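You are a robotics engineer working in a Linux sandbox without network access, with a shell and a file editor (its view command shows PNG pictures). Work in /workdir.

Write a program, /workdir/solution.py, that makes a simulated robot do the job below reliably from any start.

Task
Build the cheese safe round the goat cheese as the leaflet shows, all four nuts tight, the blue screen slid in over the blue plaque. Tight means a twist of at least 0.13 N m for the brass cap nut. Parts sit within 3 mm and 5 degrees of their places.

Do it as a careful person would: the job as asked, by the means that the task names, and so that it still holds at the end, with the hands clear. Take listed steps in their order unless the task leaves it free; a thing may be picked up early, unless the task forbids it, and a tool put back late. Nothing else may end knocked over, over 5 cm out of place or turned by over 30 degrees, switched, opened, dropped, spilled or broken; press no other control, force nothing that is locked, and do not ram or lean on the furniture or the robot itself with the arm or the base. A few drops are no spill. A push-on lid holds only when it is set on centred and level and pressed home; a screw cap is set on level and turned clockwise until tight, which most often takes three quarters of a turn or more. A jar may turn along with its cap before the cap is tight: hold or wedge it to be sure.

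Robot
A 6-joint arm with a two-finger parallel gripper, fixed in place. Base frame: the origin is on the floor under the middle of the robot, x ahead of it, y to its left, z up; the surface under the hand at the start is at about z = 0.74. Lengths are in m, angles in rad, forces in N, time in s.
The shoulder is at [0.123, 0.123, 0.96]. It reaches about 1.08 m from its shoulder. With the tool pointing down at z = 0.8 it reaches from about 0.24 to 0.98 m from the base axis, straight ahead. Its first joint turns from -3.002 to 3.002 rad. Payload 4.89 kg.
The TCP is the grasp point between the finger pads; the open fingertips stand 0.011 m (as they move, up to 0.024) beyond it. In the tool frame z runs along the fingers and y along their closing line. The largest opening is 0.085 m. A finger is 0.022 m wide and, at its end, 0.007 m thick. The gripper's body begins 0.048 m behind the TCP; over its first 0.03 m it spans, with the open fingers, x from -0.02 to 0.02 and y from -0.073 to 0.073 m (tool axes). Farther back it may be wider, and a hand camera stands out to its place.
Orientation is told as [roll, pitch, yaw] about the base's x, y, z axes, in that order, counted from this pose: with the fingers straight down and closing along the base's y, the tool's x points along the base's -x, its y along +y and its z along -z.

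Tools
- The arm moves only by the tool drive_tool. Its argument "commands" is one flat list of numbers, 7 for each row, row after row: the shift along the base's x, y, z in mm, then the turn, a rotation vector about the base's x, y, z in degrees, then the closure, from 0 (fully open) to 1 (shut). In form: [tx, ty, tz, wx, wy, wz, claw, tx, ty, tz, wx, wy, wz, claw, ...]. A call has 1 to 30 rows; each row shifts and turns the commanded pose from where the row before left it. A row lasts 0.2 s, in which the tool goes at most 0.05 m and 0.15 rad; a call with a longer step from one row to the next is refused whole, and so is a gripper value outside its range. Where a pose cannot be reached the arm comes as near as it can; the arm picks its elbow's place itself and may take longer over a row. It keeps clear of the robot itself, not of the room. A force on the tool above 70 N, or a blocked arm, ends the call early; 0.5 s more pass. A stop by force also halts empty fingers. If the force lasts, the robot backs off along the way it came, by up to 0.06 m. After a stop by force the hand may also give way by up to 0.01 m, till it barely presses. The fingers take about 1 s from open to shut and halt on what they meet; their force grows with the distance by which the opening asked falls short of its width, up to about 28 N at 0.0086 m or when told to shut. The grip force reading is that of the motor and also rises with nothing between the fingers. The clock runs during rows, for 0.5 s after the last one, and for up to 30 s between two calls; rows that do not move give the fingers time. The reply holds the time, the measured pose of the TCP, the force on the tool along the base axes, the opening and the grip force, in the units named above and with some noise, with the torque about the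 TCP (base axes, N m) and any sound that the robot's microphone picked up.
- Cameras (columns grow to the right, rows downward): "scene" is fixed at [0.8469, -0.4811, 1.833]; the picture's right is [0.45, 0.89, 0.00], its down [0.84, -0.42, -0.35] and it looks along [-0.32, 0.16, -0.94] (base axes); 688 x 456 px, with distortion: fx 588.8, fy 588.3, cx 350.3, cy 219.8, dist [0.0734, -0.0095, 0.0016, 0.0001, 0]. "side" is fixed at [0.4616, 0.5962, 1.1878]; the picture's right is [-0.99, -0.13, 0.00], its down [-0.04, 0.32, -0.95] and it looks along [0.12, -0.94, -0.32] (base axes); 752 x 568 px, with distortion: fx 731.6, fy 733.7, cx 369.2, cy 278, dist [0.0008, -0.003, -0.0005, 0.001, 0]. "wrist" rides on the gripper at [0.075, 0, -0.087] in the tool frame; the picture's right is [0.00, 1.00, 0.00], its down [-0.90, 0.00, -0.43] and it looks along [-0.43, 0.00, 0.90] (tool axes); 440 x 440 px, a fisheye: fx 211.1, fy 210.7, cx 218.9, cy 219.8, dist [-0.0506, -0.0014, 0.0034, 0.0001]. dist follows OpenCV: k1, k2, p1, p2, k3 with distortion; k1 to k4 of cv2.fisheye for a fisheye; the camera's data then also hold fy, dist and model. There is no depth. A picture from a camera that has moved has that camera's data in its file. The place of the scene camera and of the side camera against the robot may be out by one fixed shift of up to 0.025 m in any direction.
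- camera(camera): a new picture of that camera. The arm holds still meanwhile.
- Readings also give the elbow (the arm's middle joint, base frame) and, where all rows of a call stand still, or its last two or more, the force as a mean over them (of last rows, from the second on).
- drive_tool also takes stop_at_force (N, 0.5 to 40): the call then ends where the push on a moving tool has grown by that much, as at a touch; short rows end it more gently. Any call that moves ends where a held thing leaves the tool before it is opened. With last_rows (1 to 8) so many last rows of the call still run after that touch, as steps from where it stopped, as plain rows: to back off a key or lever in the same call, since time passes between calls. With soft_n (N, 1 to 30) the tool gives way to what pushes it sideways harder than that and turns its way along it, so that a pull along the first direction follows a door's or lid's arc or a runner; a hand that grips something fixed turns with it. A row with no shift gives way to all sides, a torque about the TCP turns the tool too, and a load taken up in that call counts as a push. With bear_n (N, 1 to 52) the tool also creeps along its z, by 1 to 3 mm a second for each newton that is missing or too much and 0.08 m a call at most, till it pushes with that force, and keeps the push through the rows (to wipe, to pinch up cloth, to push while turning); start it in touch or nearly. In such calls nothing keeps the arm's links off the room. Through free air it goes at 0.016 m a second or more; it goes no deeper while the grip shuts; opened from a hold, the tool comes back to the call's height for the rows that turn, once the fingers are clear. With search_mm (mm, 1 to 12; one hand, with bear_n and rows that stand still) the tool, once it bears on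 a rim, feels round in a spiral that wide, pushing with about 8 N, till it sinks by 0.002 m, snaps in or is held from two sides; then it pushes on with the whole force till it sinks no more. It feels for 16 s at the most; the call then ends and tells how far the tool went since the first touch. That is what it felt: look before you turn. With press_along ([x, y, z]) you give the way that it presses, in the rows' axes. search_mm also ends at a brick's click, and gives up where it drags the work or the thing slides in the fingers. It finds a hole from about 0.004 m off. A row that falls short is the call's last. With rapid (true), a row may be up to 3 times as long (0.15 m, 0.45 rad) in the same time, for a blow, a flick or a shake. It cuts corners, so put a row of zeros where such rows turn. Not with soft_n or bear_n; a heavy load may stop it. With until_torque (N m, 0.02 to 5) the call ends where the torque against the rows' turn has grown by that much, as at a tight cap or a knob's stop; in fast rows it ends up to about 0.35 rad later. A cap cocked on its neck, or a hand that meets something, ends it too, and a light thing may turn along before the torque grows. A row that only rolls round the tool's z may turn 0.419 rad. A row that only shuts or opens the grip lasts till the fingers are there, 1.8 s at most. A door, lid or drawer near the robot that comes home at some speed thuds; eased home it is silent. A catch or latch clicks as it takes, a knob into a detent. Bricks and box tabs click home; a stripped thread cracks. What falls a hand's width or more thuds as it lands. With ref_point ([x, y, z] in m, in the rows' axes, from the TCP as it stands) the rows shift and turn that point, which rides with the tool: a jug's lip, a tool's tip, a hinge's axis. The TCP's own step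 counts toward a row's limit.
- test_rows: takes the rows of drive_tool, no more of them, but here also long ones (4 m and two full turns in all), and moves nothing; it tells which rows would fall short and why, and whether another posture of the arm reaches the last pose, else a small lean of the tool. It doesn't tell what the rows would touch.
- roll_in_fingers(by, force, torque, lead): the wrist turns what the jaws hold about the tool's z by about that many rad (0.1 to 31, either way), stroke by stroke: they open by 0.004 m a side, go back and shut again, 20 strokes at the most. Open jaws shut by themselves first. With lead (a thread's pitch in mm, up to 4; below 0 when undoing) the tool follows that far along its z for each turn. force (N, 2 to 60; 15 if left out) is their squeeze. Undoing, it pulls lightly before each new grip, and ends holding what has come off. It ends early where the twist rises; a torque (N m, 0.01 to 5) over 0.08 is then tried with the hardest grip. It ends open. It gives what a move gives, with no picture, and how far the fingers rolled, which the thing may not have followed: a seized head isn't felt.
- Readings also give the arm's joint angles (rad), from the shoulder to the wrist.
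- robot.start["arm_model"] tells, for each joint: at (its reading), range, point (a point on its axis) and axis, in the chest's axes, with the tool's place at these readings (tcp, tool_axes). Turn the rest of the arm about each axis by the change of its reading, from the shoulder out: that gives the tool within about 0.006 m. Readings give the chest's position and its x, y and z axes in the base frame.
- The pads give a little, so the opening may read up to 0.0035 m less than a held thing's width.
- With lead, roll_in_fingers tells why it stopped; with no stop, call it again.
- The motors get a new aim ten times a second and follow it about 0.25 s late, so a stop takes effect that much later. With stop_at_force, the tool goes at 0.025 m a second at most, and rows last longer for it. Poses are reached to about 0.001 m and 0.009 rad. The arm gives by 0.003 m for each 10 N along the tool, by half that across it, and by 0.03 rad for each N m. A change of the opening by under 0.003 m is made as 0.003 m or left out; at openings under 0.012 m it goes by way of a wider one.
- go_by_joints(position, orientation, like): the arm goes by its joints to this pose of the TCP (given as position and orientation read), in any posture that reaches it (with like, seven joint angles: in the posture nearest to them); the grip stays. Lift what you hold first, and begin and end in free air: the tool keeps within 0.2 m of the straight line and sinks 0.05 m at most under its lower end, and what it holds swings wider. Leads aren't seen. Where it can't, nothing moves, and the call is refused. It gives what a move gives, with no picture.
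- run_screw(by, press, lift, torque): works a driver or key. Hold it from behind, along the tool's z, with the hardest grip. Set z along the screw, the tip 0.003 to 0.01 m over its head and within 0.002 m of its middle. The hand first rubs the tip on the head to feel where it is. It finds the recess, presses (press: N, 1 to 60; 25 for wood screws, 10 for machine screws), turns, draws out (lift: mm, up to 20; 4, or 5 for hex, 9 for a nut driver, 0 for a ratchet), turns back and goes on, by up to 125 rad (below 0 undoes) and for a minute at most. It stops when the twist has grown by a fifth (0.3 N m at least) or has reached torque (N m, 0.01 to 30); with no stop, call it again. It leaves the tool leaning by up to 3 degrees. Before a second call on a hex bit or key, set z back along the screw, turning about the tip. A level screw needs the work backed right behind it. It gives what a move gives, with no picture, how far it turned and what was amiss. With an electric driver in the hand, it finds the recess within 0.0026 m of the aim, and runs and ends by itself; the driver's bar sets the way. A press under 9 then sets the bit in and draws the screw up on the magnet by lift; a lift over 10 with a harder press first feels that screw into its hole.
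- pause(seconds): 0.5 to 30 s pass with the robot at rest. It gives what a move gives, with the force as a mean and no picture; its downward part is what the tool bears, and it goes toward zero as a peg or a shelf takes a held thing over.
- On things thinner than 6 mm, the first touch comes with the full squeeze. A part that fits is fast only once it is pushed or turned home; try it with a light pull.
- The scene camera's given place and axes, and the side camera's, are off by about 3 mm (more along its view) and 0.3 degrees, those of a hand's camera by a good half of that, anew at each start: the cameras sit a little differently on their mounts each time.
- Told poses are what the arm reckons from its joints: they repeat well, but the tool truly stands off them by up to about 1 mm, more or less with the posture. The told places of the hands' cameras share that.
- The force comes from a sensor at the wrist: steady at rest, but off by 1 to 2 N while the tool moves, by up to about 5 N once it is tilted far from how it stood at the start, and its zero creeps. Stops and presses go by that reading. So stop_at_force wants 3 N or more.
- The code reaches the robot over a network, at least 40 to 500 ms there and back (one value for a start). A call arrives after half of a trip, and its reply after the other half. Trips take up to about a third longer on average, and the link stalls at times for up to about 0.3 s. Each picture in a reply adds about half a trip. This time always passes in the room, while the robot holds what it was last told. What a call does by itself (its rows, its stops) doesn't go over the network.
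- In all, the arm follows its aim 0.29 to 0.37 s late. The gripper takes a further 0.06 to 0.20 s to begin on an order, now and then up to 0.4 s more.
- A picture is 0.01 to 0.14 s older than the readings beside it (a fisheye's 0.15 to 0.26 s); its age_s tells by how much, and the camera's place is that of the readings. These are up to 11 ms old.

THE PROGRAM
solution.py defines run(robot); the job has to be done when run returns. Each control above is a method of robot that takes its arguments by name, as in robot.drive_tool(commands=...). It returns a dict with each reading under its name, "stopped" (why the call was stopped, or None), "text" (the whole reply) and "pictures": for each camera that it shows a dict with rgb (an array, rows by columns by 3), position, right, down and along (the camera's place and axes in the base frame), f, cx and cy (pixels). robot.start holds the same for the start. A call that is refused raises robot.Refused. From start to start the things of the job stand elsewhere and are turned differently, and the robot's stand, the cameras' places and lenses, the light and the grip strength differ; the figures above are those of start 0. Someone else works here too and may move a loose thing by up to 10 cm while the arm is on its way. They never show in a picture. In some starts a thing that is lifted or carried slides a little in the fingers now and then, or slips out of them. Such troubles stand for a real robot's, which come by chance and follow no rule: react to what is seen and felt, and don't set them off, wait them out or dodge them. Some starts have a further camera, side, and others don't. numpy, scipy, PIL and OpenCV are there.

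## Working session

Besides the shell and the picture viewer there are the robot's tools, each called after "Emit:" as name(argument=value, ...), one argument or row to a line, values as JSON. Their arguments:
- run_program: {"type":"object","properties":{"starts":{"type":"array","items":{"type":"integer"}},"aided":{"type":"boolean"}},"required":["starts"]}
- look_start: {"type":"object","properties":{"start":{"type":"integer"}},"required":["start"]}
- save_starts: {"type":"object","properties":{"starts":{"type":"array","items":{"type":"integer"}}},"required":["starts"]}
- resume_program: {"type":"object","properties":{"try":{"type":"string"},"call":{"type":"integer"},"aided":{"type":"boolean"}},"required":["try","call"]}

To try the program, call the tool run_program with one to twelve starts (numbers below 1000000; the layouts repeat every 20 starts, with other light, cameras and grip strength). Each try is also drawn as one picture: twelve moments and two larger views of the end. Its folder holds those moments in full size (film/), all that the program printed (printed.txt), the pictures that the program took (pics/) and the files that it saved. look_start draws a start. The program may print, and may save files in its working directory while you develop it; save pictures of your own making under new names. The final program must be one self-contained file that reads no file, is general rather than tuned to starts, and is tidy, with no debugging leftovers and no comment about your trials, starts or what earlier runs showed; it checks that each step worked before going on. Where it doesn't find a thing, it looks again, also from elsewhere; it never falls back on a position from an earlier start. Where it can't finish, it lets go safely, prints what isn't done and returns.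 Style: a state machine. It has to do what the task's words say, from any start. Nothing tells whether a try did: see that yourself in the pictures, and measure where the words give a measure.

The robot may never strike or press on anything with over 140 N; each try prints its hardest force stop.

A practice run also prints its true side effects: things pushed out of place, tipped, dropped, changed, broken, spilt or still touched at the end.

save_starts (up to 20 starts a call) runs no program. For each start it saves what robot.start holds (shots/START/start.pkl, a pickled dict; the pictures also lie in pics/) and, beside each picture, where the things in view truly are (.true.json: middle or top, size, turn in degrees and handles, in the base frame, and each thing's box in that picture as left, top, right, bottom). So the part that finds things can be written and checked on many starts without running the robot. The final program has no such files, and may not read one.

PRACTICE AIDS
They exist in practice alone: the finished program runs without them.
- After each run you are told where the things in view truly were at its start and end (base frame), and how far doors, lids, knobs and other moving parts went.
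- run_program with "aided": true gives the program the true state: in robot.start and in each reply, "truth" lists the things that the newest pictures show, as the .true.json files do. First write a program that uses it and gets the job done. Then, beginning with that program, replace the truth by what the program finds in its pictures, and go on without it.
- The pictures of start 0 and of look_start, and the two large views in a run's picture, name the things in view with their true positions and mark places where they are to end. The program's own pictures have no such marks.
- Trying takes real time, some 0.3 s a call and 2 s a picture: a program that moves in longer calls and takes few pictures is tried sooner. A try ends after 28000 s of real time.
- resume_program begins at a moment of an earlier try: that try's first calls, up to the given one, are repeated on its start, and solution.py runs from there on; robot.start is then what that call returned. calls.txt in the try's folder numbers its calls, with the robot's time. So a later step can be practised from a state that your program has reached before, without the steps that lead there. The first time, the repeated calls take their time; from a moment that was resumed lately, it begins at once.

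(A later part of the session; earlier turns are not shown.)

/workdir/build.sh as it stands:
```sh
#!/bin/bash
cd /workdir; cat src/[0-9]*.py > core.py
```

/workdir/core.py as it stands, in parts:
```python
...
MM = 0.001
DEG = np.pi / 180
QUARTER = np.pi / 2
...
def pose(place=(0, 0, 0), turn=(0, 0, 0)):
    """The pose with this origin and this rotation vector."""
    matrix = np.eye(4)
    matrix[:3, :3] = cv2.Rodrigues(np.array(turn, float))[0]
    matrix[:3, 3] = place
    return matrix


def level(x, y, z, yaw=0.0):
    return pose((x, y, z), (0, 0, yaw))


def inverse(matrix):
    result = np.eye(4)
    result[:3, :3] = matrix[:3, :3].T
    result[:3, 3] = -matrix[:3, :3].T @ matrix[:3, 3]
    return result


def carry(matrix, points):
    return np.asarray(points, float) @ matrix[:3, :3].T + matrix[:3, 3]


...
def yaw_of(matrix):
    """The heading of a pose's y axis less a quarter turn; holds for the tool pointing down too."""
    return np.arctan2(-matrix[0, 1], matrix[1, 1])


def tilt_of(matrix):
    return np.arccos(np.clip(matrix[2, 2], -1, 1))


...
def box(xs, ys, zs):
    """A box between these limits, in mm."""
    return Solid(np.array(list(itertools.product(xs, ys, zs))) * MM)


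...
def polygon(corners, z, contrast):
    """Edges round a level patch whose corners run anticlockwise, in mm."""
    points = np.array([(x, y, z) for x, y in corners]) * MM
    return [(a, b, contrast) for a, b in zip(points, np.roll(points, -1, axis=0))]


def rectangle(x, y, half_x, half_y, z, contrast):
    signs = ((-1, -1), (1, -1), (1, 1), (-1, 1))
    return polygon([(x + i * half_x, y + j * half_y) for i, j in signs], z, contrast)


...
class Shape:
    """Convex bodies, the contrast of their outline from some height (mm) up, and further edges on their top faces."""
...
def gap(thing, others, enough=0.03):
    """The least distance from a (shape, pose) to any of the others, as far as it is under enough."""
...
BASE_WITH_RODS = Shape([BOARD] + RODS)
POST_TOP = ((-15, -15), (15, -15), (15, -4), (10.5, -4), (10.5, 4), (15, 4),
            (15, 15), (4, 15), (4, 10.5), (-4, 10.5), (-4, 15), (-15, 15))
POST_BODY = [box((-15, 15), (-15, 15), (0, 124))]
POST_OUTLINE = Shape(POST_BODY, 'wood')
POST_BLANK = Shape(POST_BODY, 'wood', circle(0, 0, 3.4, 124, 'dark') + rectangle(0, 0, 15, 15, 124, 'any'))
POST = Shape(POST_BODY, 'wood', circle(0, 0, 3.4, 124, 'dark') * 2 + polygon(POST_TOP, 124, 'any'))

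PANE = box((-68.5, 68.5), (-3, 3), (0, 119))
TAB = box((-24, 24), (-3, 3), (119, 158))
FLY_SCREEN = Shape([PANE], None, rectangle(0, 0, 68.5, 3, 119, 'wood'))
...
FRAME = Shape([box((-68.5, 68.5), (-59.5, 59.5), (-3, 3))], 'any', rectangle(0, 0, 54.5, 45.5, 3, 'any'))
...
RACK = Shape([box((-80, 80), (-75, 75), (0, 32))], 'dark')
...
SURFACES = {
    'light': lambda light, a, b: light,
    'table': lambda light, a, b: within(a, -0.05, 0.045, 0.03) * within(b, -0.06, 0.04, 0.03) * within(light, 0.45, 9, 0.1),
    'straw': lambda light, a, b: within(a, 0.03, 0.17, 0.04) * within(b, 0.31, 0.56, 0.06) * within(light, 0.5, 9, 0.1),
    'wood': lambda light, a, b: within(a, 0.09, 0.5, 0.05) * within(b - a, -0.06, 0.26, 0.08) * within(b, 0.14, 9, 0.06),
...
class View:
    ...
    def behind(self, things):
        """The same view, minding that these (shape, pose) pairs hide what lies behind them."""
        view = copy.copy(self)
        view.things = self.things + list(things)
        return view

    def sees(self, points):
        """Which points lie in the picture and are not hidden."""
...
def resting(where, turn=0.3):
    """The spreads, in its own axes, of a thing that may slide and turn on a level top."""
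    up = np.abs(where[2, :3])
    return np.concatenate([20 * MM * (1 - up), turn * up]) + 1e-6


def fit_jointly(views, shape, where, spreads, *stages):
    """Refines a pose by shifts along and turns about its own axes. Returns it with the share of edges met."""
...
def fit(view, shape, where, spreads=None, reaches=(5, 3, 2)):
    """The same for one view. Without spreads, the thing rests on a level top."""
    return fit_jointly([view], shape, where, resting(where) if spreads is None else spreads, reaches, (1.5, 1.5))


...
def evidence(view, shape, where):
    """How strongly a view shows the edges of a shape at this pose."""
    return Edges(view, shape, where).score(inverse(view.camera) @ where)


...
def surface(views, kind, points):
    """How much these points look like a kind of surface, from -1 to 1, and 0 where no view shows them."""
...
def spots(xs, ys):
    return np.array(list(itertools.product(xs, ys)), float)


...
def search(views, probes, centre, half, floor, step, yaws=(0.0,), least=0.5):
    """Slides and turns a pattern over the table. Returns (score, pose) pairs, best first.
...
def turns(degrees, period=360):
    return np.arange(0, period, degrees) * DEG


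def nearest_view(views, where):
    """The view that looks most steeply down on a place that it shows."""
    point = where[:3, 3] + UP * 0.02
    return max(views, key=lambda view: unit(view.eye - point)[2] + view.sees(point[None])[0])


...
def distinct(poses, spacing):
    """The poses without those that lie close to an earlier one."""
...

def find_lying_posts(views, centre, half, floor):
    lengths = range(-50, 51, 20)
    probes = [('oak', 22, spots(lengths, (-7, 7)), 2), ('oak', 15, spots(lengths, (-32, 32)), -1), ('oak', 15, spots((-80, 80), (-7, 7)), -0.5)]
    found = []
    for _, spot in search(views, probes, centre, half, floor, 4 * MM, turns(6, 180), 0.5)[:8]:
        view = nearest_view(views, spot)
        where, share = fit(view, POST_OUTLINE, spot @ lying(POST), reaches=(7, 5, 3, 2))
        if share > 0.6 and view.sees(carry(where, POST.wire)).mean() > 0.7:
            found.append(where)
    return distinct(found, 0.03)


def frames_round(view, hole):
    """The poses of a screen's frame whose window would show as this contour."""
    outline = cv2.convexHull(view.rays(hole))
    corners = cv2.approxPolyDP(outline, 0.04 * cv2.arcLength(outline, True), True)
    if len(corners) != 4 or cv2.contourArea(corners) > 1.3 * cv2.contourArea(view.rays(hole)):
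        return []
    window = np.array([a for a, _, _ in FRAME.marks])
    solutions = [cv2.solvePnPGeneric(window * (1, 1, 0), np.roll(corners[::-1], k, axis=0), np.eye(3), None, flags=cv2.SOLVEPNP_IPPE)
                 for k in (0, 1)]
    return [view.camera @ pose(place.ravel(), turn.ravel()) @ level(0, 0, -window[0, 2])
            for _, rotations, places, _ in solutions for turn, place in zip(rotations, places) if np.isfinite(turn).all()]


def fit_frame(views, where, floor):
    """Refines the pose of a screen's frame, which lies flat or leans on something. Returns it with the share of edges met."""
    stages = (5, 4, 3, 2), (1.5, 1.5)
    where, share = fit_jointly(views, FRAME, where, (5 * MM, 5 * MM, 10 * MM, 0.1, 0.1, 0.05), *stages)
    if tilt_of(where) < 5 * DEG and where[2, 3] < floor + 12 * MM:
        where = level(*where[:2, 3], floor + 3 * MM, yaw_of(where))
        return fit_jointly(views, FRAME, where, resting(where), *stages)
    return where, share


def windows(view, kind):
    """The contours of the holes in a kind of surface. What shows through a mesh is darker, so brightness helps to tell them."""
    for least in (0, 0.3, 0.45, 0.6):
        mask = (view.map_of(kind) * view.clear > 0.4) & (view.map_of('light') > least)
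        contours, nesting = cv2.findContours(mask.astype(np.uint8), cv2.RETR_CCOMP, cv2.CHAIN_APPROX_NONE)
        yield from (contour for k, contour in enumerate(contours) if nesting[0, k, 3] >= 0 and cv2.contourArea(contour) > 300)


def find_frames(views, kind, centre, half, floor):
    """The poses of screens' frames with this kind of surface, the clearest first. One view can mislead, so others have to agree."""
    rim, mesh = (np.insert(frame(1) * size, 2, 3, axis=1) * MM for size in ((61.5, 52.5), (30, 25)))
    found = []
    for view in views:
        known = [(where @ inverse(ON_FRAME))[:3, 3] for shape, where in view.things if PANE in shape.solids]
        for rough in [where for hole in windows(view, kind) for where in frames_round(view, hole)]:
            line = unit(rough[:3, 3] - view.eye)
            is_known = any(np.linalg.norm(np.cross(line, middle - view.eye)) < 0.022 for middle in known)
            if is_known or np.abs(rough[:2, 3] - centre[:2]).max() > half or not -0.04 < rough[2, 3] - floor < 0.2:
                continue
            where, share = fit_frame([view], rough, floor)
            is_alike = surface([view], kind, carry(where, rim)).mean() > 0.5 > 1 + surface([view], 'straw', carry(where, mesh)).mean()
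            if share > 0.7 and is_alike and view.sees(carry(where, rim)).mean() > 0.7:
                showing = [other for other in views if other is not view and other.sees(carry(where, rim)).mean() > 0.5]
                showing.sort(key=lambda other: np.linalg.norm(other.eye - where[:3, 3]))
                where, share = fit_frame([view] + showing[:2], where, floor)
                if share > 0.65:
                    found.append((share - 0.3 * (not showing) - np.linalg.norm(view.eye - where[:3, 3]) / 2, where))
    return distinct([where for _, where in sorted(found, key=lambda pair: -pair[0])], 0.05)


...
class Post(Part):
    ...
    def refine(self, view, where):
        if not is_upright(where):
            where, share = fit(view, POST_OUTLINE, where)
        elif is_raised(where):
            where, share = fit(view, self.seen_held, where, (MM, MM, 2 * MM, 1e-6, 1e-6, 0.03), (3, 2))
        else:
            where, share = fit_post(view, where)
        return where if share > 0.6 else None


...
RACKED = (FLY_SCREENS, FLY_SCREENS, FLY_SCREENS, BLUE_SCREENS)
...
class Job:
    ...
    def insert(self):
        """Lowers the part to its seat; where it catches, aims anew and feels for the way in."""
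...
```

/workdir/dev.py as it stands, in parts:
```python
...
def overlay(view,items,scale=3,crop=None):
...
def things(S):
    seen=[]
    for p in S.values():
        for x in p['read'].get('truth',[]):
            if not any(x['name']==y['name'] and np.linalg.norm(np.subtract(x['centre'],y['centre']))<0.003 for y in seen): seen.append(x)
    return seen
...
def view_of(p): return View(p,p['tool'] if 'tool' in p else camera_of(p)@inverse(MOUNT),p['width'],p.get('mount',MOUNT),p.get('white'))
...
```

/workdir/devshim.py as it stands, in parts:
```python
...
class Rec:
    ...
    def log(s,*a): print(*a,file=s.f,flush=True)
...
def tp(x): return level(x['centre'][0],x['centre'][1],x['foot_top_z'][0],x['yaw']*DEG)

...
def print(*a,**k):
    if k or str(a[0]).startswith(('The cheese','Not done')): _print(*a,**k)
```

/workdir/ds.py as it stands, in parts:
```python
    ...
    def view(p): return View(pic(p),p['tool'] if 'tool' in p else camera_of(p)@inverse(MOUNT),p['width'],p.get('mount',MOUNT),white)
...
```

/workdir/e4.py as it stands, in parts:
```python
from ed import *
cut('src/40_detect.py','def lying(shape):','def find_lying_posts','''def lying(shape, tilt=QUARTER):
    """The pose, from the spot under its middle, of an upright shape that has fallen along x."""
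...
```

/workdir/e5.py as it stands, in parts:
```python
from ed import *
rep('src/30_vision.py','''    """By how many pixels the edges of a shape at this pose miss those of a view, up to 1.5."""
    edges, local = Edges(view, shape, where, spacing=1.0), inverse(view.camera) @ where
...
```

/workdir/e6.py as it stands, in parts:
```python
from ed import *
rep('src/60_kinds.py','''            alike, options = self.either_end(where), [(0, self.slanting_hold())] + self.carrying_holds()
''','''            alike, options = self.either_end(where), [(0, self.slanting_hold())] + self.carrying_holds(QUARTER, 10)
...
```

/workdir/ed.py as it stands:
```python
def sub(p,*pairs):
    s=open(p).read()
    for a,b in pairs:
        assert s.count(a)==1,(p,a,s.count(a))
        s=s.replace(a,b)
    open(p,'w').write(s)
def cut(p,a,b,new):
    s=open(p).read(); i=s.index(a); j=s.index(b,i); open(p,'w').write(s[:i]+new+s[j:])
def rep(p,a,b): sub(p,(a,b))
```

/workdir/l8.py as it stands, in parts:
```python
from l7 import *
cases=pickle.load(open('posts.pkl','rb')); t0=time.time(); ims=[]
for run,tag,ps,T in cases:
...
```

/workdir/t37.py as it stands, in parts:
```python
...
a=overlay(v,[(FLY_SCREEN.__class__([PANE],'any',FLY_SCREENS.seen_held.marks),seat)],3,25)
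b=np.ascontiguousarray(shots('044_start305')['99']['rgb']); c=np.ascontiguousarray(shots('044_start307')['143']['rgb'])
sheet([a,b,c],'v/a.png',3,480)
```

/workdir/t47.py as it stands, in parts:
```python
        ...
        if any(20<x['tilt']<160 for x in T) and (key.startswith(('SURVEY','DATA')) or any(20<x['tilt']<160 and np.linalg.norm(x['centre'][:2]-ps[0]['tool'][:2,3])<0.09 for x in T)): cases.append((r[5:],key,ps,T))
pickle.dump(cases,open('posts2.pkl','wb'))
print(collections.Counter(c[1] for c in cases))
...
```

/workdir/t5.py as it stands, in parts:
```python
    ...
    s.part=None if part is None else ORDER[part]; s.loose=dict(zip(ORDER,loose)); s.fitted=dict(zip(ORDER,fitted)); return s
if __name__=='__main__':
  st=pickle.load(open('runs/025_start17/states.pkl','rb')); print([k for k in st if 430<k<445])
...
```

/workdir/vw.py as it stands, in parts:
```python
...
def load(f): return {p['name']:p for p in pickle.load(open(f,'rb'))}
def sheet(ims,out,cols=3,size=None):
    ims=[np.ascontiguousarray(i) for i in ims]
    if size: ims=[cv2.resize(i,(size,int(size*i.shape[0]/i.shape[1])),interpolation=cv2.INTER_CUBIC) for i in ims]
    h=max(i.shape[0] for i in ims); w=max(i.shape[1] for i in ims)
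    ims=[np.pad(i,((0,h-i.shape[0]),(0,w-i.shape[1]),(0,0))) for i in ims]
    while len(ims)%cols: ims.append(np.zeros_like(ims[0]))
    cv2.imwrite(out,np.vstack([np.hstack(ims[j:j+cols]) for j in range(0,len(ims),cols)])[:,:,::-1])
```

```bash
cd /workdir; cp core.py old/core_054.py; cat > e8.py <<'E'
from ed import *
sub('src/20_parts.py',
("POST_OUTLINE = Shape(POST_BODY, 'wood')\n",""),
("""polygon(POST_TOP, 124, 'any'))
""","""polygon(POST_TOP, 124, 'any'))
LOG = Shape([box((-62, 62), (-15, 15), (-15, 15))], 'any', rectangle(0, 0, 62, 15, 15, 'any'), outline_from=-16)
ON_LOG = pose(turn=(0, QUARTER, 0)) @ pose(-POST.middle)  # a lying post's pose from its middle
"""))
sub('src/30_vision.py',
("""    'light': lambda light, a, b: light,
""","""    'light': lambda light, a, b: light,
    'edge': lambda light, a, b: np.tanh(np.linalg.norm([np.gradient(tone) for tone in (np.log(light), a, b)], axis=(0, 1)) / 0.08),
"""))
s=open('src/40_detect.py').read()
a=s.index('def find_lying_posts'); b=s.index('def frames_round')
s=s[:a]+'''def find_lying_posts(views, centre, half, floor):
    """The poses of posts that lie flat or slantwise, the clearest first. On the base, only their edges tell them."""
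    lengths, found = range(-54, 55, 18), []
    top = np.insert(spots(lengths, (-9, 9)), 2, 15, axis=1) * MM
    for z in (30, 39, 48):
        probes = [('oak', z, spots(lengths, (-9, 9)), 2), ('edge', z, spots(lengths, (-16, 16)), 2),
                  ('edge', z, spots((-63, 63), (-9, 0, 9)), 1), ('edge', z, spots((-80, 80), (-16, 16)), -0.5)]
        for _, spot in search(views, probes, centre, half, floor, 2.5 * MM, turns(4, 180), 0.3)[:12]:
            rough = spot @ level(0, 0, (z - 15) * MM)
            showing = [view for view in views if view.sees(carry(rough, top)).mean() > 0.5]
            showing = sorted(showing, key=lambda view: np.linalg.norm(view.eye - rough[:3, 3]))[:4]
            where, share = fit_lying(showing, LOG, rough, floor)
            if share > 0.72 and surface(showing, 'oak', carry(where, top)).mean() > 0.4:
                found.append((share, where))
    return [where @ ON_LOG for where in distinct([where for _, where in sorted(found, key=lambda pair: -pair[0])], 0.06)]


'''+s[b:]
a=s.index('def fit_frame'); b=s.index('def windows')
s=s[:a]+s[b:]
s=s.replace('''def find_lying_posts(''','''def fit_lying(views, shape, where, floor):
    """Refines the pose of the middle of a thing that lies flat or leans on something. Returns it with the share of edges met."""
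    stages, flat = ((5, 4, 3, 2), (1.5, 1.5)), floor - shape.points[:, 2].min()
    where, share = fit_jointly(views, shape, where, (5 * MM, 5 * MM, 10 * MM, 0.1, 0.1, 0.05), *stages)
    if tilt_of(where) < 5 * DEG and where[2, 3] < flat + (9 if shape is FRAME else 5) * MM:
        where = level(*where[:2, 3], flat, yaw_of(where))
        return fit_jointly(views, shape, where, resting(where), *stages)
    return where, share


def find_lying_posts(''',1)
s=s.replace('fit_frame([view], rough, floor)','fit_lying([view], FRAME, rough, floor)').replace('fit_frame([view] + showing[:2], where, floor)','fit_lying([view] + showing[:2], FRAME, where, floor)')
open('src/40_detect.py','w').write(s)
sub('src/60_kinds.py',
("""            where, share = fit(view, POST_OUTLINE, where)
""","""            where, share = fit(view, LOG, where @ inverse(ON_LOG))
            where = where @ ON_LOG
"""))
E
python3 e8.py; ./build.sh; cat > t48.py <<'E'
from t5 import *
import importlib.util,sys
sp=importlib.util.spec_from_file_location('oldc','old/core_054.py'); O=importlib.util.module_from_spec(sp); sp.loader.exec_module(O)
def scene(p,T):
    base=p['base']; things=[(BASE_WITH_RODS,base)]+[(POST,tp(x)) for x in T if x['tilt']<3 or x['tilt']>177]
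    if p['rack'] is not None: things.append((RACK,p['rack']))
    for part,L in zip(ORDER,p['loose']):
        if part in RACKED: things+=[(part.shape,w) for w in L]
    return things
def report(F,L):
    s=''; C=[carry(f,POST.middle) for f in F]
    for x in L:
        e=[np.linalg.norm(c-x['centre'])*1000 for c in C]
        s+=' e%.1f(r%d)'%(min(e),np.argmin(e)) if e and min(e)<25 else ' NONE'
    return s+''.join(' FALSE' for c in C if all(np.linalg.norm(c-x['centre'])>0.025 for x in L))
if __name__=='__main__':
  cases=pickle.load(open('posts2.pkl','rb')); t0=time.time()
  for run,tag,ps,T in cases:
    L=[x for x in T if 20<x['tilt']<160]; floor=ps[0]['floor']; base=ps[0]['base']
    if run=='044_start307' and len(ps)==11 and ps[0]['name']!='200': continue
    V=[view_of(p).behind(scene(p,T)) for p in ps[:11]]; s=''
    if tag.startswith('APP'): continue
    near=tag.startswith('LOC')
    if near: L=[x for x in L if np.linalg.norm(x['centre'][:2]-ps[0]['tool'][:2,3])<0.12]
    c,h=(np.array(L[0]['centre']),0.13) if near else (base[:3,3],0.65)
    for n in sorted({min(k,len(V)) for k in (3,7,11)}):
        t=time.time(); s+=' | %d: new'%n+report(find_lying_posts(V[:n],c,h,floor),L)+' %.1fs'%(time.time()-t)+' old'+report(O.find_lying_posts(V[:n],c,h,floor),L)
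    print(run,tag[:3],ps[0]['name'],[np.round(carry(inverse(base),x['centre'])*1000).astype(int).tolist() for x in L],s,flush=True)
E
python3 t48.py
```

```text
026_start17 SUR 148 [[-176, 397, 16]]  | 3: new NONE FALSE FALSE 3.7s old e1.9(r0)
026_start17 LOC 154 [[-176, 397, 16]]  | 1: new e1.6(r0) 0.2s old e1.5(r0)
026_start17 LOC 169 [[-181, 215, 16]]  | 1: new e1.6(r0) 0.2s old e1.3(r0)
044_start307 LOC 143 [[62, 162, 15]]  | 1: new e0.6(r0) 0.7s old e0.6(r0)
044_start307 SUR 145 [[62, 162, 15]]  | 3: new e0.5(r1) FALSE FALSE 3.8s old e1.0(r0)
044_start307 LOC 151 [[62, 162, 15]]  | 1: new e0.2(r0) FALSE 0.7s old e0.3(r0)
044_start307 SUR 153 [[62, 162, 15]]  | 3: new e0.9(r1) FALSE FALSE FALSE 3.4s old NONE FALSE | 7: new e0.9(r1) FALSE FALSE FALSE 5.5s old NONE | 11: new e0.7(r0) FALSE 7.1s old NONE
044_start307 LOC 198 [[62, 162, 15]]  | 1: new e0.2(r0) FALSE 0.6s old e1.2(r0)
044_start307 SUR 200 [[62, 162, 15]]  | 3: new e1.5(r0) FALSE 3.1s old NONE | 7: new e1.8(r1) FALSE FALSE 5.1s old NONE | 11: new e0.2(r0) 7.6s old e0.3(r0)
044_start307 LOC 222 [[62, 162, 15]]  | 1: new e0.8(r0) 0.7s old e0.4(r0)
044_start307 LOC 246 [[62, 162, 15]]  | 1: new e0.3(r0) FALSE 0.6s old e0.5(r0)
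044_start307 LOC 270 [[62, 162, 15]]  | 1: new e0.4(r0) FALSE 0.6s old e0.4(r0)
044_start307 LOC 294 [[62, 162, 15]]  | 1: new e1.0(r0) FALSE 0.6s old e0.5(r0)
044_start307 LOC 318 [[62, 162, 15]]  | 1: new e0.2(r0) 0.6s old e0.7(r0)
048_start307 LOC 143 [[62, 162, 15]]  | 1: new e11.6(r0) 0.5s old e0.6(r0)
048_start307 LOC 150 [[62, 162, 15]]  | 1: new e0.6(r0) FALSE 0.5s old e0.4(r0)
048_start307 LOC 157 [[62, 162, 15]]  | 1: new e0.3(r0) FALSE 0.5s old e0.5(r0)
048_start307 LOC 172 [[-214, -10, 15]]  | 1: new e15.9(r0) 0.3s old e0.9(r0)
050_start400 DAT 62 [[-8, 3, 34]]  | 3: new e1.7(r1) FALSE FALSE 3.2s old NONE | 7: new e1.0(r0) 5.6s old NONE | 11: new e0.8(r0) 7.8s old NONE
051_start401 DAT 123 [[-59, -169, 22]]  | 3: new e7.9(r0) FALSE FALSE FALSE 3.3s old NONE | 7: new e7.3(r0) 5.1s old NONE | 11: new e9.2(r0) 7.1s old NONE
051_start402 DAT 70 [[-55, 140, 16]]  | 3: new e1.1(r0) FALSE 3.1s old e1.1(r0) | 7: new e1.1(r0) 6.7s old e1.6(r0) | 11: new e1.1(r0) 9.7s old e1.5(r0)
051_start403 DAT 102 [[-81, 194, 16]]  | 3: new e1.3(r0) FALSE 4.9s old e7.8(r0) | 7: new e1.4(r0) FALSE FALSE 8.2s old e7.8(r0) | 11: new e1.3(r0) 11.0s old e7.8(r0)
051_start404 DAT 117 [[152, -184, 16]]  | 3: new e1.5(r0) FALSE 4.5s old e2.0(r0) FALSE
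051_start405 DAT 132 [[-121, -128, 16]]  | 3: new e1.1(r0) FALSE 4.3s old e1.3(r0) | 7: new e1.1(r0) 7.9s old e1.3(r0) | 11: new e1.2(r0) 10.2s old e1.3(r0)
051_start406 DAT 96 [[202, 35, 16]]  | 3: new e1.7(r0) FALSE FALSE 4.3s old e1.7(r0)
051_start407 DAT 68 [[-233, 42, 16]]  | 3: new e2.0(r0) 4.2s old e1.4(r0)
051_start409 DAT 133 [[90, 170, 16]]  | 3: new e1.1(r0) FALSE FALSE 4.3s old NONE FALSE
051_start410 DAT 53 [[278, 0, 14]]  | 3: new e0.8(r0) FALSE 4.5s old NONE | 7: new e0.9(r0) 7.0s old NONE | 11: new e1.2(r0) 9.5s old e1.4(r0)
051_start411 DAT 115 [[-198, -8, 15]]  | 3: new e0.7(r0) FALSE 4.0s old e5.5(r0) FALSE
051_start412 DAT 55 [[133, -172, 16]]  | 3: new e3.8(r0) 3.8s old e3.9(r0)
052_start413 LOC 83 [[81, 224, 16]]  | 1: new e0.9(r0) 0.4s old e0.9(r0)
052_start413 LOC 98 [[26, 224, 16]]  | 1: new e1.0(r0) 0.4s old e1.0(r0)
```

```bash
cd /workdir; cat > t49.py <<'E'
from t48 import *
cases=pickle.load(open('posts2.pkl','rb')); ims=[]
top = np.insert(spots(range(-54,55,18), (-9, 9)), 2, 15, axis=1) * MM
for run,tag,ps,T in cases:
    L=[x for x in T if 20<x['tilt']<160]; floor=ps[0]['floor']; base=ps[0]['base']
    if run=='044_start307' and ps[0]['name'] not in('153','151') or tag.startswith('APP'): continue
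    things=scene(ps[0],T)
    V=[view_of(p).behind(things) for p in ps[:3]]
    near=tag.startswith('LOC')
    if near: L=[x for x in L if np.linalg.norm(x['centre'][:2]-ps[0]['tool'][:2,3])<0.12]
    c,h=(np.array(L[0]['centre']),0.13) if near else (base[:3,3],0.65)
    for w in find_lying_posts(V,c,h,floor):
        f=w@inverse(ON_LOG); e=min(np.linalg.norm(f[:3,3]-x['centre']) for x in L)*1000
        sh=[v for v in V if v.sees(carry(f,top)).mean()>0.5] or V
        _,share=fit_jointly(sh,LOG,f,[1e-6]*6,(1.5,))
        print(run[-3:],tag[:3],'e %.0f'%e,'share %.2f ev %.2f oak %.2f gap %.0f z %.0f tilt %.0f nv %d'%(share,np.mean([evidence(v,LOG,f) for v in sh]),surface(sh,'oak',carry(f,top)).mean(),gap((LOG,f),things)*1000,(f[2,3]-floor)*1000,np.degrees(tilt_of(f)),len(sh)),np.round(carry(inverse(base),f[:3,3])*1000)[:2],'T' if e<25 else '')
        if e>25: ims.append(overlay(nearest_view(sh,f),[(LOG,f)],4,30))
sheet(ims[:24],'v/a.png',6,260)
E
python3 t49.py
```

```text
t17 SUR e 1095 share 0.89 ev 0.85 oak 0.41 gap 30 z 34 tilt 7 nv 1 [ 656. -315.] 
t17 SUR e 341 share 0.72 ev 0.51 oak 0.88 gap -14 z 15 tilt 0 nv 2 [-38.  85.] 
t17 LOC e 2 share 0.88 ev 0.88 oak 0.99 gap 30 z 15 tilt 0 nv 1 [-175.  396.] T
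t17 LOC e 2 share 0.93 ev 0.77 oak 0.99 gap 30 z 16 tilt 5 nv 1 [-181.  213.] T
307 LOC e 0 share 0.79 ev 0.89 oak 0.99 gap 7 z 15 tilt 0 nv 1 [ 62. 162.] T
307 LOC e 122 share 0.77 ev 0.56 oak 0.93 gap -12 z 22 tilt 1 nv 1 [86. 43.] 
307 SUR e 260 share 0.73 ev 0.71 oak 0.94 gap -9 z 6 tilt 6 nv 3 [ -2. -89.] 
307 SUR e 1 share 0.89 ev 0.95 oak 0.84 gap 6 z 15 tilt 0 nv 3 [ 62. 161.] T
307 SUR e 736 share 0.78 ev 0.84 oak 0.62 gap 30 z 33 tilt 1 nv 1 [ 668. -255.] 
307 SUR e 82 share 0.74 ev 0.57 oak 0.55 gap -14 z 31 tilt 5 nv 1 [81. 84.] 
307 LOC e 12 share 0.81 ev 0.84 oak 0.98 gap 6 z 26 tilt 7 nv 1 [ 58. 162.] T
307 LOC e 1 share 0.81 ev 0.87 oak 0.99 gap 7 z 15 tilt 0 nv 1 [ 62. 162.] T
307 LOC e 121 share 0.74 ev 0.59 oak 0.73 gap -12 z 27 tilt 1 nv 1 [85. 44.] 
307 LOC e 0 share 0.83 ev 0.85 oak 0.99 gap 7 z 15 tilt 0 nv 1 [ 62. 162.] T
307 LOC e 121 share 0.75 ev 0.59 oak 0.68 gap -13 z 25 tilt 1 nv 1 [85. 43.] 
307 LOC e 16 share 0.76 ev 0.77 oak 0.72 gap 30 z 30 tilt 4 nv 1 [-211.   -8.] T
400 DAT e 737 share 0.94 ev 0.89 oak 0.48 gap 30 z 38 tilt 1 nv 1 [ 680. -261.] 
400 DAT e 2 share 0.90 ev 0.85 oak 0.99 gap 1 z 35 tilt 1 nv 3 [-6.  3.] T
400 DAT e 85 share 0.73 ev 0.63 oak 0.85 gap -6 z 15 tilt 0 nv 3 [-11.  86.] 
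401 DAT e 8 share 0.89 ev 0.92 oak 0.88 gap 5 z 15 tilt 11 nv 3 [ -58. -172.] T
401 DAT e 696 share 0.77 ev 0.81 oak 0.65 gap 30 z 34 tilt 1 nv 1 [-663.  176.] 
401 DAT e 755 share 0.75 ev 0.83 oak 0.43 gap 30 z 15 tilt 0 nv 1 [-721.  194.] 
401 DAT e 85 share 0.73 ev 0.64 oak 0.91 gap -11 z 15 tilt 0 nv 3 [-39. -87.] 
402 DAT e 1 share 0.96 ev 0.92 oak 0.78 gap 0 z 15 tilt 0 nv 3 [-54. 140.] T
402 DAT e 874 share 0.77 ev 0.91 oak 0.68 gap 30 z 39 tilt 4 nv 1 [-235. -715.] 
403 DAT e 1 share 0.98 ev 0.85 oak 0.98 gap 26 z 15 tilt 0 nv 3 [-81. 195.] T
403 DAT e 305 share 0.50 ev 0.64 oak 0.61 gap -13 z 15 tilt 0 nv 2 [ 39. -87.] 
404 DAT e 1 share 0.99 ev 0.96 oak 0.93 gap 22 z 15 tilt 0 nv 3 [ 152. -183.] T
404 DAT e 930 share 0.85 ev 0.92 oak 0.77 gap 30 z 40 tilt 7 nv 1 [-684.  223.] 
405 DAT e 1 share 0.97 ev 0.97 oak 0.90 gap 10 z 15 tilt 0 nv 3 [-120. -129.] T
405 DAT e 895 share 0.93 ev 0.90 oak 0.69 gap 30 z 30 tilt 4 nv 1 [164. 721.] 
406 DAT e 2 share 0.99 ev 0.95 oak 0.94 gap 30 z 15 tilt 0 nv 3 [202.  34.] T
406 DAT e 229 share 0.86 ev 0.69 oak 0.94 gap -8 z 20 tilt 6 nv 3 [  1. -74.] 
406 DAT e 785 share 0.76 ev 0.89 oak 0.67 gap 30 z 37 tilt 4 nv 1 [  34. -731.] 
407 DAT e 2 share 0.92 ev 0.99 oak 0.96 gap 30 z 15 tilt 0 nv 3 [-233.   41.] T
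409 DAT e 1 share 0.99 ev 0.99 oak 0.97 gap 29 z 15 tilt 0 nv 3 [ 90. 170.] T
409 DAT e 680 share 0.88 ev 0.91 oak 0.62 gap 30 z 34 tilt 7 nv 1 [735. -44.] 
409 DAT e 251 share 0.72 ev 0.50 oak 0.94 gap -6 z 15 tilt 0 nv 3 [ -2. -64.] 
410 DAT e 1 share 0.83 ev 0.94 oak 0.96 gap 5 z 15 tilt 0 nv 3 [278.  -0.] T
410 DAT e 733 share 0.76 ev 0.36 oak 0.91 gap 30 z 31 tilt 0 nv 1 [451. 712.] 
411 DAT e 1 share 0.93 ev 0.92 oak 0.88 gap 10 z 15 tilt 0 nv 3 [-199.   -8.] T
411 DAT e 946 share 0.88 ev 0.95 oak 0.67 gap 30 z 42 tilt 8 nv 1 [748. -23.] 
412 DAT e 4 share 0.94 ev 0.86 oak 0.95 gap 9 z 14 tilt 10 nv 2 [ 135. -170.] T
413 LOC e 1 share 0.95 ev 0.74 oak 0.99 gap 30 z 15 tilt 0 nv 1 [ 81. 224.] T
413 LOC e 1 share 0.91 ev 0.80 oak 0.99 gap 30 z 15 tilt 0 nv 1 [ 26. 224.] T
```

```bash
cd /workdir; cat > e8.py <<'E'
from ed import *
s=open('src/40_detect.py').read()
a=s.index('def find_lying_posts'); b=s.index('def frames_round')
s=s[:a]+'''def find_lying_posts(views, centre, half, floor):
    """The poses of posts that lie flat or slantwise, the clearest first. Against other wood, only their edges tell them."""
    def by_edges(z):
        return [('oak', z, top, 2), ('edge', z, spots(lengths, (-16, 16)), 2),
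                ('edge', z, spots((-63, 63), (-9, 0, 9)), 1), ('edge', z, spots((-80, 80), (-16, 16)), -0.5)]

    lengths, found = range(-54, 55, 18), []
    top = spots(lengths, (-9, 9))
    by_colour = [('oak', 22, top, 2), ('oak', 15, spots(lengths, (-32, 32)), -1), ('oak', 15, spots((-80, 80), (-7, 7)), -0.5)]
    face = np.insert(top, 2, 15, axis=1) * MM
    for z, probes, slants in ((15, by_colour, [0]), (15, by_edges(30), [0]), (26, by_edges(41), [-11, 0, 11]), (33, by_edges(48), [0])):
        for (_, spot), slant in itertools.product(search(views, probes, centre, half, floor, 2.5 * MM, turns(4, 180), 0.3)[:12], slants):
            rough = spot @ pose((0, 0, z * MM), (0, slant * DEG, 0))
            showing = [view for view in views if view.sees(carry(rough, face)).mean() > 0.5]
            showing.sort(key=lambda view: np.linalg.norm(view.eye - rough[:3, 3]))
            where, share = fit_lying(showing[:4], LOG, rough, floor)
            if share > 0.72 and surface(showing, 'oak', carry(where, face)).mean() > 0.4 and gap((LOG, where), views[0].things) > -5 * MM:
                found.append((share + 0.05 * (where[2, 3] < floor + 16 * MM), where))
    return [where @ ON_LOG for where in distinct([where for _, where in sorted(found, key=lambda pair: -pair[0])], 0.06)]


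'''+s[b:]
open('src/40_detect.py','w').write(s)
E
python3 e8.py; ./build.sh; sed -i 's/if all(np.linalg.norm(c-x\[.centre.\])>0.025 for x in L))/if all(np.linalg.norm(c-x["centre"])>0.025 for x in L) and np.linalg.norm(c[:2]-BASEXY[0])<0.65)/; s/^def report/BASEXY=[0]\ndef report/; s/^    V=\[view_of(p).behind(scene/    BASEXY[0]=base[:2,3]\n&/' t48.py; (python3 t48.py > /tmp/a.txt &
cat > t50.py <<'E'
from t48 import *
cases=pickle.load(open('posts.pkl','rb')); t0=time.time()
for run,tag,ps,T in cases:
    L=[x for x in T if 20<x['tilt']<160]; floor=ps[0]['floor']; base=ps[0]['base']; BASEXY[0]=base[:2,3]
    V=[view_of(p).behind(scene(p,T)) for p in ps]; s=''
    for vs in (V,V[::2],V[:2],V[:1]): s+=' |'+report(find_lying_posts(vs,base[:3,3],0.22,floor),L)
    print(run[-3:],tag,[(np.round(carry(inverse(base),x['centre'])*1000).astype(int).tolist(),x['tilt']) for x in L],s,flush=True)
E
python3 t50.py > /tmp/b.txt; wait); cat /tmp/a.txt /tmp/b.txt
```

```text
026_start17 SUR 148 [[-176, 397, 16]]  | 3: new NONE 6.5s old e1.9(r0)
026_start17 LOC 154 [[-176, 397, 16]]  | 1: new e3.0(r0) 0.4s old e1.5(r0)
026_start17 LOC 169 [[-181, 215, 16]]  | 1: new e1.6(r0) 0.4s old e1.3(r0)
044_start307 LOC 143 [[62, 162, 15]]  | 1: new e3.2(r0) 1.5s old e0.6(r0)
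044_start307 SUR 145 [[62, 162, 15]]  | 3: new e0.5(r0) 6.9s old e1.0(r0)
044_start307 LOC 151 [[62, 162, 15]]  | 1: new e2.5(r0) 1.4s old e0.3(r0)
044_start307 SUR 153 [[62, 162, 15]]  | 3: new e0.9(r0) 6.7s old NONE | 7: new e0.9(r0) 11.0s old NONE | 11: new e0.7(r0) 14.9s old NONE
044_start307 LOC 198 [[62, 162, 15]]  | 1: new e2.7(r0) 1.3s old e1.2(r0)
044_start307 SUR 200 [[62, 162, 15]]  | 3: new e1.5(r0) 6.1s old NONE | 7: new e1.8(r0) 11.2s old NONE | 11: new e0.2(r0) 12.9s old e0.3(r0)
044_start307 LOC 222 [[62, 162, 15]]  | 1: new e1.3(r0) 1.0s old e0.4(r0)
044_start307 LOC 246 [[62, 162, 15]]  | 1: new e2.0(r0) 1.0s old e0.5(r0)
044_start307 LOC 270 [[62, 162, 15]]  | 1: new e2.4(r0) 1.0s old e0.4(r0)
044_start307 LOC 294 [[62, 162, 15]]  | 1: new e0.8(r0) 1.1s old e0.5(r0)
044_start307 LOC 318 [[62, 162, 15]]  | 1: new e0.3(r0) 1.2s old e0.7(r0)
048_start307 LOC 143 [[62, 162, 15]]  | 1: new e2.6(r0) 1.0s old e0.6(r0)
048_start307 LOC 150 [[62, 162, 15]]  | 1: new e2.5(r0) 1.0s old e0.4(r0)
048_start307 LOC 157 [[62, 162, 15]]  | 1: new e1.3(r0) 1.0s old e0.5(r0)
048_start307 LOC 172 [[-214, -10, 15]]  | 1: new e1.0(r0) 0.5s old e0.9(r0)
050_start400 DAT 62 [[-8, 3, 34]]  | 3: new e1.7(r1) 5.0s old NONE | 7: new e1.1(r0) 8.4s old NONE | 11: new e0.9(r0) 9.8s old NONE
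051_start401 DAT 123 [[-59, -169, 22]]  | 3: new e7.6(r0) 4.3s old NONE | 7: new e8.0(r0) 7.4s old NONE | 11: new e9.2(r0) 10.8s old NONE
051_start402 DAT 70 [[-55, 140, 16]]  | 3: new e1.1(r0) 5.1s old e1.1(r0) | 7: new e1.1(r0) 8.9s old e1.6(r0) | 11: new e1.1(r0) 12.0s old e1.5(r0)
051_start403 DAT 102 [[-81, 194, 16]]  | 3: new e1.3(r0) 6.3s old e7.8(r0) | 7: new e1.4(r0) 10.3s old e7.8(r0) | 11: new e1.3(r0) 12.7s old e7.8(r0)
051_start404 DAT 117 [[152, -184, 16]]  | 3: new e1.5(r0) 5.7s old e2.0(r0)
051_start405 DAT 132 [[-121, -128, 16]]  | 3: new e1.1(r0) 5.2s old e1.3(r0) | 7: new e1.1(r0) 8.8s old e1.3(r0) | 11: new e1.2(r0) 11.8s old e1.3(r0)
051_start406 DAT 96 [[202, 35, 16]]  | 3: new e1.7(r0) FALSE 5.1s old e1.7(r0)
051_start407 DAT 68 [[-233, 42, 16]]  | 3: new e2.0(r0) 5.2s old e1.4(r0)
051_start409 DAT 133 [[90, 170, 16]]  | 3: new e1.1(r0) 5.8s old NONE
051_start410 DAT 53 [[278, 0, 14]]  | 3: new e0.8(r0) 5.3s old NONE | 7: new e0.9(r0) 9.0s old NONE | 11: new e1.2(r0) 11.0s old e1.4(r0)
051_start411 DAT 115 [[-198, -8, 15]]  | 3: new e0.7(r0) 5.2s old e5.5(r0)
051_start412 DAT 55 [[133, -172, 16]]  | 3: new e3.7(r0) 4.7s old e3.9(r0)
052_start413 LOC 83 [[81, 224, 16]]  | 1: new e0.9(r0) 0.5s old e0.9(r0)
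052_start413 LOC 98 [[26, 224, 16]]  | 1: new e1.0(r0) 0.5s old e1.0(r0)
400 DATA [([-8, 3, 34], 90)]  | e1.2(r0) | e0.7(r0) | e1.1(r0) | e1.2(r0)
401 DATA [([-59, -169, 22], 90)]  | e3.6(r0) | e21.7(r0) | NONE FALSE | NONE FALSE
402 DATA [([-55, 140, 16], 90)]  | e1.2(r0) | e1.1(r0) | e1.1(r0) | e1.2(r0)
403 DATA [([-81, 194, 16], 90)]  | e1.1(r0) | NONE | e1.1(r0) | NONE
404 DATA [([152, -184, 16], 90)]  | e1.0(r0) | NONE FALSE | NONE | NONE FALSE
405 DATA [([-121, -128, 16], 90)]  | e1.4(r0) | e1.4(r0) | NONE | NONE FALSE
406 DATA [([202, 35, 16], 90)]  | e1.4(r0) | e1.4(r0) | e1.2(r0) | e1.2(r0)
407 DATA [([-233, 42, 16], 90)]  | e1.9(r0) | e1.9(r0) | e1.9(r0) | e2.2(r0)
408 DATA []  | | | |
409 DATA [([90, 170, 16], 90)]  | e1.2(r0) | e1.1(r0) | e1.2(r0) | e1.4(r0)
410 DATA [([278, 0, 14], 90)]  | NONE | NONE | NONE | NONE
411 DATA [([-198, -8, 15], 90)]  | e1.0(r0) | e1.1(r0) | e1.1(r0) | e1.3(r0)
412 DATA [([133, -172, 16], 90)]  | e1.4(r0) | e1.5(r0) | e1.5(r0) | e1.5(r0) FALSE
413 DATA2 []  | | | |
413 DATA3 [([-165, -197, 19], 83)]  | NONE | NONE | NONE | NONE FALSE
414 DATA1 [([32, -119, 31], 102)]  | e2.7(r0) | e2.5(r0) | e8.8(r0) | e3.8(r0)
414 DATA2 [([3, 21, 34], 90), ([32, -119, 31], 102)]  | e2.3(r0) e2.0(r1) | e2.9(r1) e2.2(r0) | e2.5(r0) e3.3(r1) | e1.6(r0) e6.5(r1)
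415 DATA1 [([-133, -85, 27], 100)]  | NONE | e11.7(r0) | e15.0(r0) | NONE
415 DATA2 [([-133, -85, 27], 100), ([20, 195, 24], 90)]  | e2.6(r0) e1.9(r1) | e11.2(r1) e2.1(r0) | e16.2(r0) e1.1(r1) | NONE e13.3(r0)
416 DATA1 [([14, 35, 33], 90)]  | e1.0(r0) | e1.2(r0) | e0.7(r0) | e1.2(r0)
416 DATA2 [([14, 35, 33], 90)]  | e1.0(r0) | e1.1(r0) | e1.0(r0) | e1.1(r0)
416 DATA3 [([14, 35, 33], 90), ([-69, -11, 33], 90)]  | e0.5(r1) e0.1(r0) | e0.7(r1) e0.3(r0) | e1.4(r1) e0.7(r0) | e1.3(r0) e1.2(r1)
417 DATA1 [([-6, -79, 34], 90)]  | e0.9(r0) | e0.8(r0) | e0.9(r0) | e7.5(r0)
417 DATA2 [([-6, -78, 34], 90)]  | e1.5(r0) | NONE | e1.1(r0) | e10.0(r0)
417 DATA3 [([-6, -78, 34], 90)]  | e1.1(r0) | e0.9(r0) | e0.9(r0) | e2.6(r0)
418 DATA1 [([-3, -76, 33], 90)]  | e1.3(r0) | e1.3(r0) | e1.0(r0) | e2.0(r0)
418 DATA2 [([-3, -75, 33], 90)]  | e1.4(r0) | e1.9(r0) | e1.6(r0) | e1.6(r0)
419 DATA1 [([-31, -126, 29], 102)]  | e1.7(r0) | e5.4(r0) | e6.8(r0) | e8.9(r0)
419 DATA2 [([-32, -126, 29], 102), ([-75, 182, 16], 90)]  | e3.7(r1) e0.7(r0) | e1.5(r1) e0.7(r0) | e4.1(r1) e3.2(r0) | e7.4(r1) e0.9(r0)
420 DATA1 [([52, 224, 17], 90)]  | e2.2(r0) | e2.2(r0) | e2.2(r0) | e2.2(r0)
420 DATA2 [([53, 224, 17], 90), ([65, -56, 35], 90)]  | e2.3(r1) e3.1(r0) | e2.3(r1) e2.8(r0) | e2.3(r1) e3.0(r0) | e2.3(r1) e2.1(r0)
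421 DATA1 [([145, -53, 27], 100)]  | e0.8(r0) | e1.6(r0) | e1.0(r0) | e1.1(r0)
421 DATA2 [([22, 70, 34], 90), ([146, -53, 27], 100)]  | e0.5(r0) e0.5(r1) | e0.4(r1) e2.1(r0) | e0.4(r1) e4.8(r0) | e0.8(r1) e3.2(r0)
422 DATA1 [([33, 182, 16], 90)]  | e1.0(r0) | e1.0(r0) | e1.0(r0) | e5.3(r0)
422 DATA3 [([33, 182, 16], 90), ([-71, -157, 16], 90)]  | e1.0(r1) e1.2(r0) | e1.1(r1) e1.2(r0) | e1.0(r1) e1.4(r0) | e1.1(r1) e1.3(r0)
423 DATA2 []  | | | |
423 DATA3 [([-173, -23, 15], 90)]  | e0.6(r0) | e0.6(r0) | e0.8(r0) | e0.8(r0)
424 DATA1 []  | | | |
424 DATA2 [([-14, 3, 31], 90)]  | e1.7(r0) | e2.5(r0) | e13.9(r0) | e14.0(r0)
```

```bash
cd /workdir; cat > t51.py <<'E'
from t48 import *
def dbg(V,c,h,floor,x):
    lengths=range(-54,55,18); top = spots(lengths, (-9, 9)); face = np.insert(top, 2, 15, axis=1) * MM
    def by_edges(z):
        return [('oak', z, top, 2), ('edge', z, spots(lengths, (-16, 16)), 2),
                ('edge', z, spots((-63, 63), (-9, 0, 9)), 1), ('edge', z, spots((-80, 80), (-16, 16)), -0.5)]
    by_colour = [('oak', 22, top, 2), ('oak', 15, spots(lengths, (-32, 32)), -1), ('oak', 15, spots((-80, 80), (-7, 7)), -0.5)]
    for z, probes, slants in ((15, by_colour, [0]), (15, by_edges(30), [0]), (26, by_edges(41), [-11, 0, 11]), (33, by_edges(48), [0])):
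        for k,(sc,spot) in enumerate(search(V, probes, c,h, floor, 2.5 * MM, turns(4, 180), 0.3)):
            if np.linalg.norm(spot[:2,3]-x['centre'][:2])>0.03: continue
            for slant in slants:
                rough = spot @ pose((0, 0, z * MM), (0, slant * DEG, 0))
                showing = [view for view in V if view.sees(carry(rough, face)).mean() > 0.5]
                where, share = fit_lying(showing[:4], LOG, rough, floor)
                print(z,slant,'rank',k,'%.2f'%sc,len(showing),'share %.2f oak %.2f gap %.1f e %.1f'%(share,np.mean(surface(showing, 'oak', carry(where, face))) if showing else 0,gap((LOG, where), V[0].things)*1000,np.linalg.norm(where[:3,3]-x['centre'])*1000))
for f,key in (('posts2.pkl',('026_start17','SURVEY:post')),('posts.pkl',('054_start415','DATA1')),('posts.pkl',('051_start401','DATA'))):
    run,tag,ps,T=[c for c in pickle.load(open(f,'rb')) if c[:2]==key][0]
    V=[view_of(p).behind(scene(p,T)) for p in ps]; x=[x for x in T if 20<x['tilt']<160][0]; print(key)
    dbg(V,ps[0]['base'][:3,3],0.65 if 'SUR' in tag else 0.22,ps[0]['floor'],x)
E
python3 t51.py
```

```text
('026_start17', 'SURVEY:post')
15 0 rank 0 0.87 2 share 0.69 oak 0.67 gap 30.0 e 5.4
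15 0 rank 0 0.67 2 share 0.69 oak 0.67 gap 30.0 e 5.4
26 -11 rank 1 0.56 2 share 0.61 oak 0.40 gap 30.0 e 18.4
26 0 rank 1 0.56 2 share 0.63 oak 0.53 gap 30.0 e 15.5
26 11 rank 1 0.56 2 share 0.60 oak 0.54 gap 30.0 e 16.9
33 0 rank 2 0.47 2 share 0.66 oak 0.18 gap 30.0 e 40.5
('054_start415', 'DATA1')
15 0 rank 0 0.84 3 share 0.80 oak 0.85 gap -8.2 e 6.4
15 0 rank 0 0.75 3 share 0.83 oak 0.87 gap -5.4 e 5.1
26 -11 rank 0 0.69 3 share 0.82 oak 0.87 gap -5.1 e 4.5
26 0 rank 0 0.69 3 share 0.84 oak 0.87 gap -5.7 e 4.3
26 11 rank 0 0.69 3 share 0.73 oak 0.72 gap -8.0 e 5.1
33 0 rank 0 0.57 3 share 0.83 oak 0.86 gap -5.2 e 3.5
('051_start401', 'DATA')
15 0 rank 0 0.93 2 share 0.70 oak 0.81 gap 9.9 e 15.5
15 0 rank 0 0.78 2 share 0.82 oak 0.78 gap 3.1 e 3.6
26 -11 rank 0 0.75 2 share 0.78 oak 0.91 gap 4.4 e 13.8
26 0 rank 0 0.75 2 share 0.72 oak 0.86 gap -4.5 e 17.5
26 11 rank 0 0.75 2 share 0.69 oak 0.54 gap -6.0 e 12.5
33 0 rank 0 0.72 2 share 0.78 oak 0.75 gap 8.4 e 31.0
```

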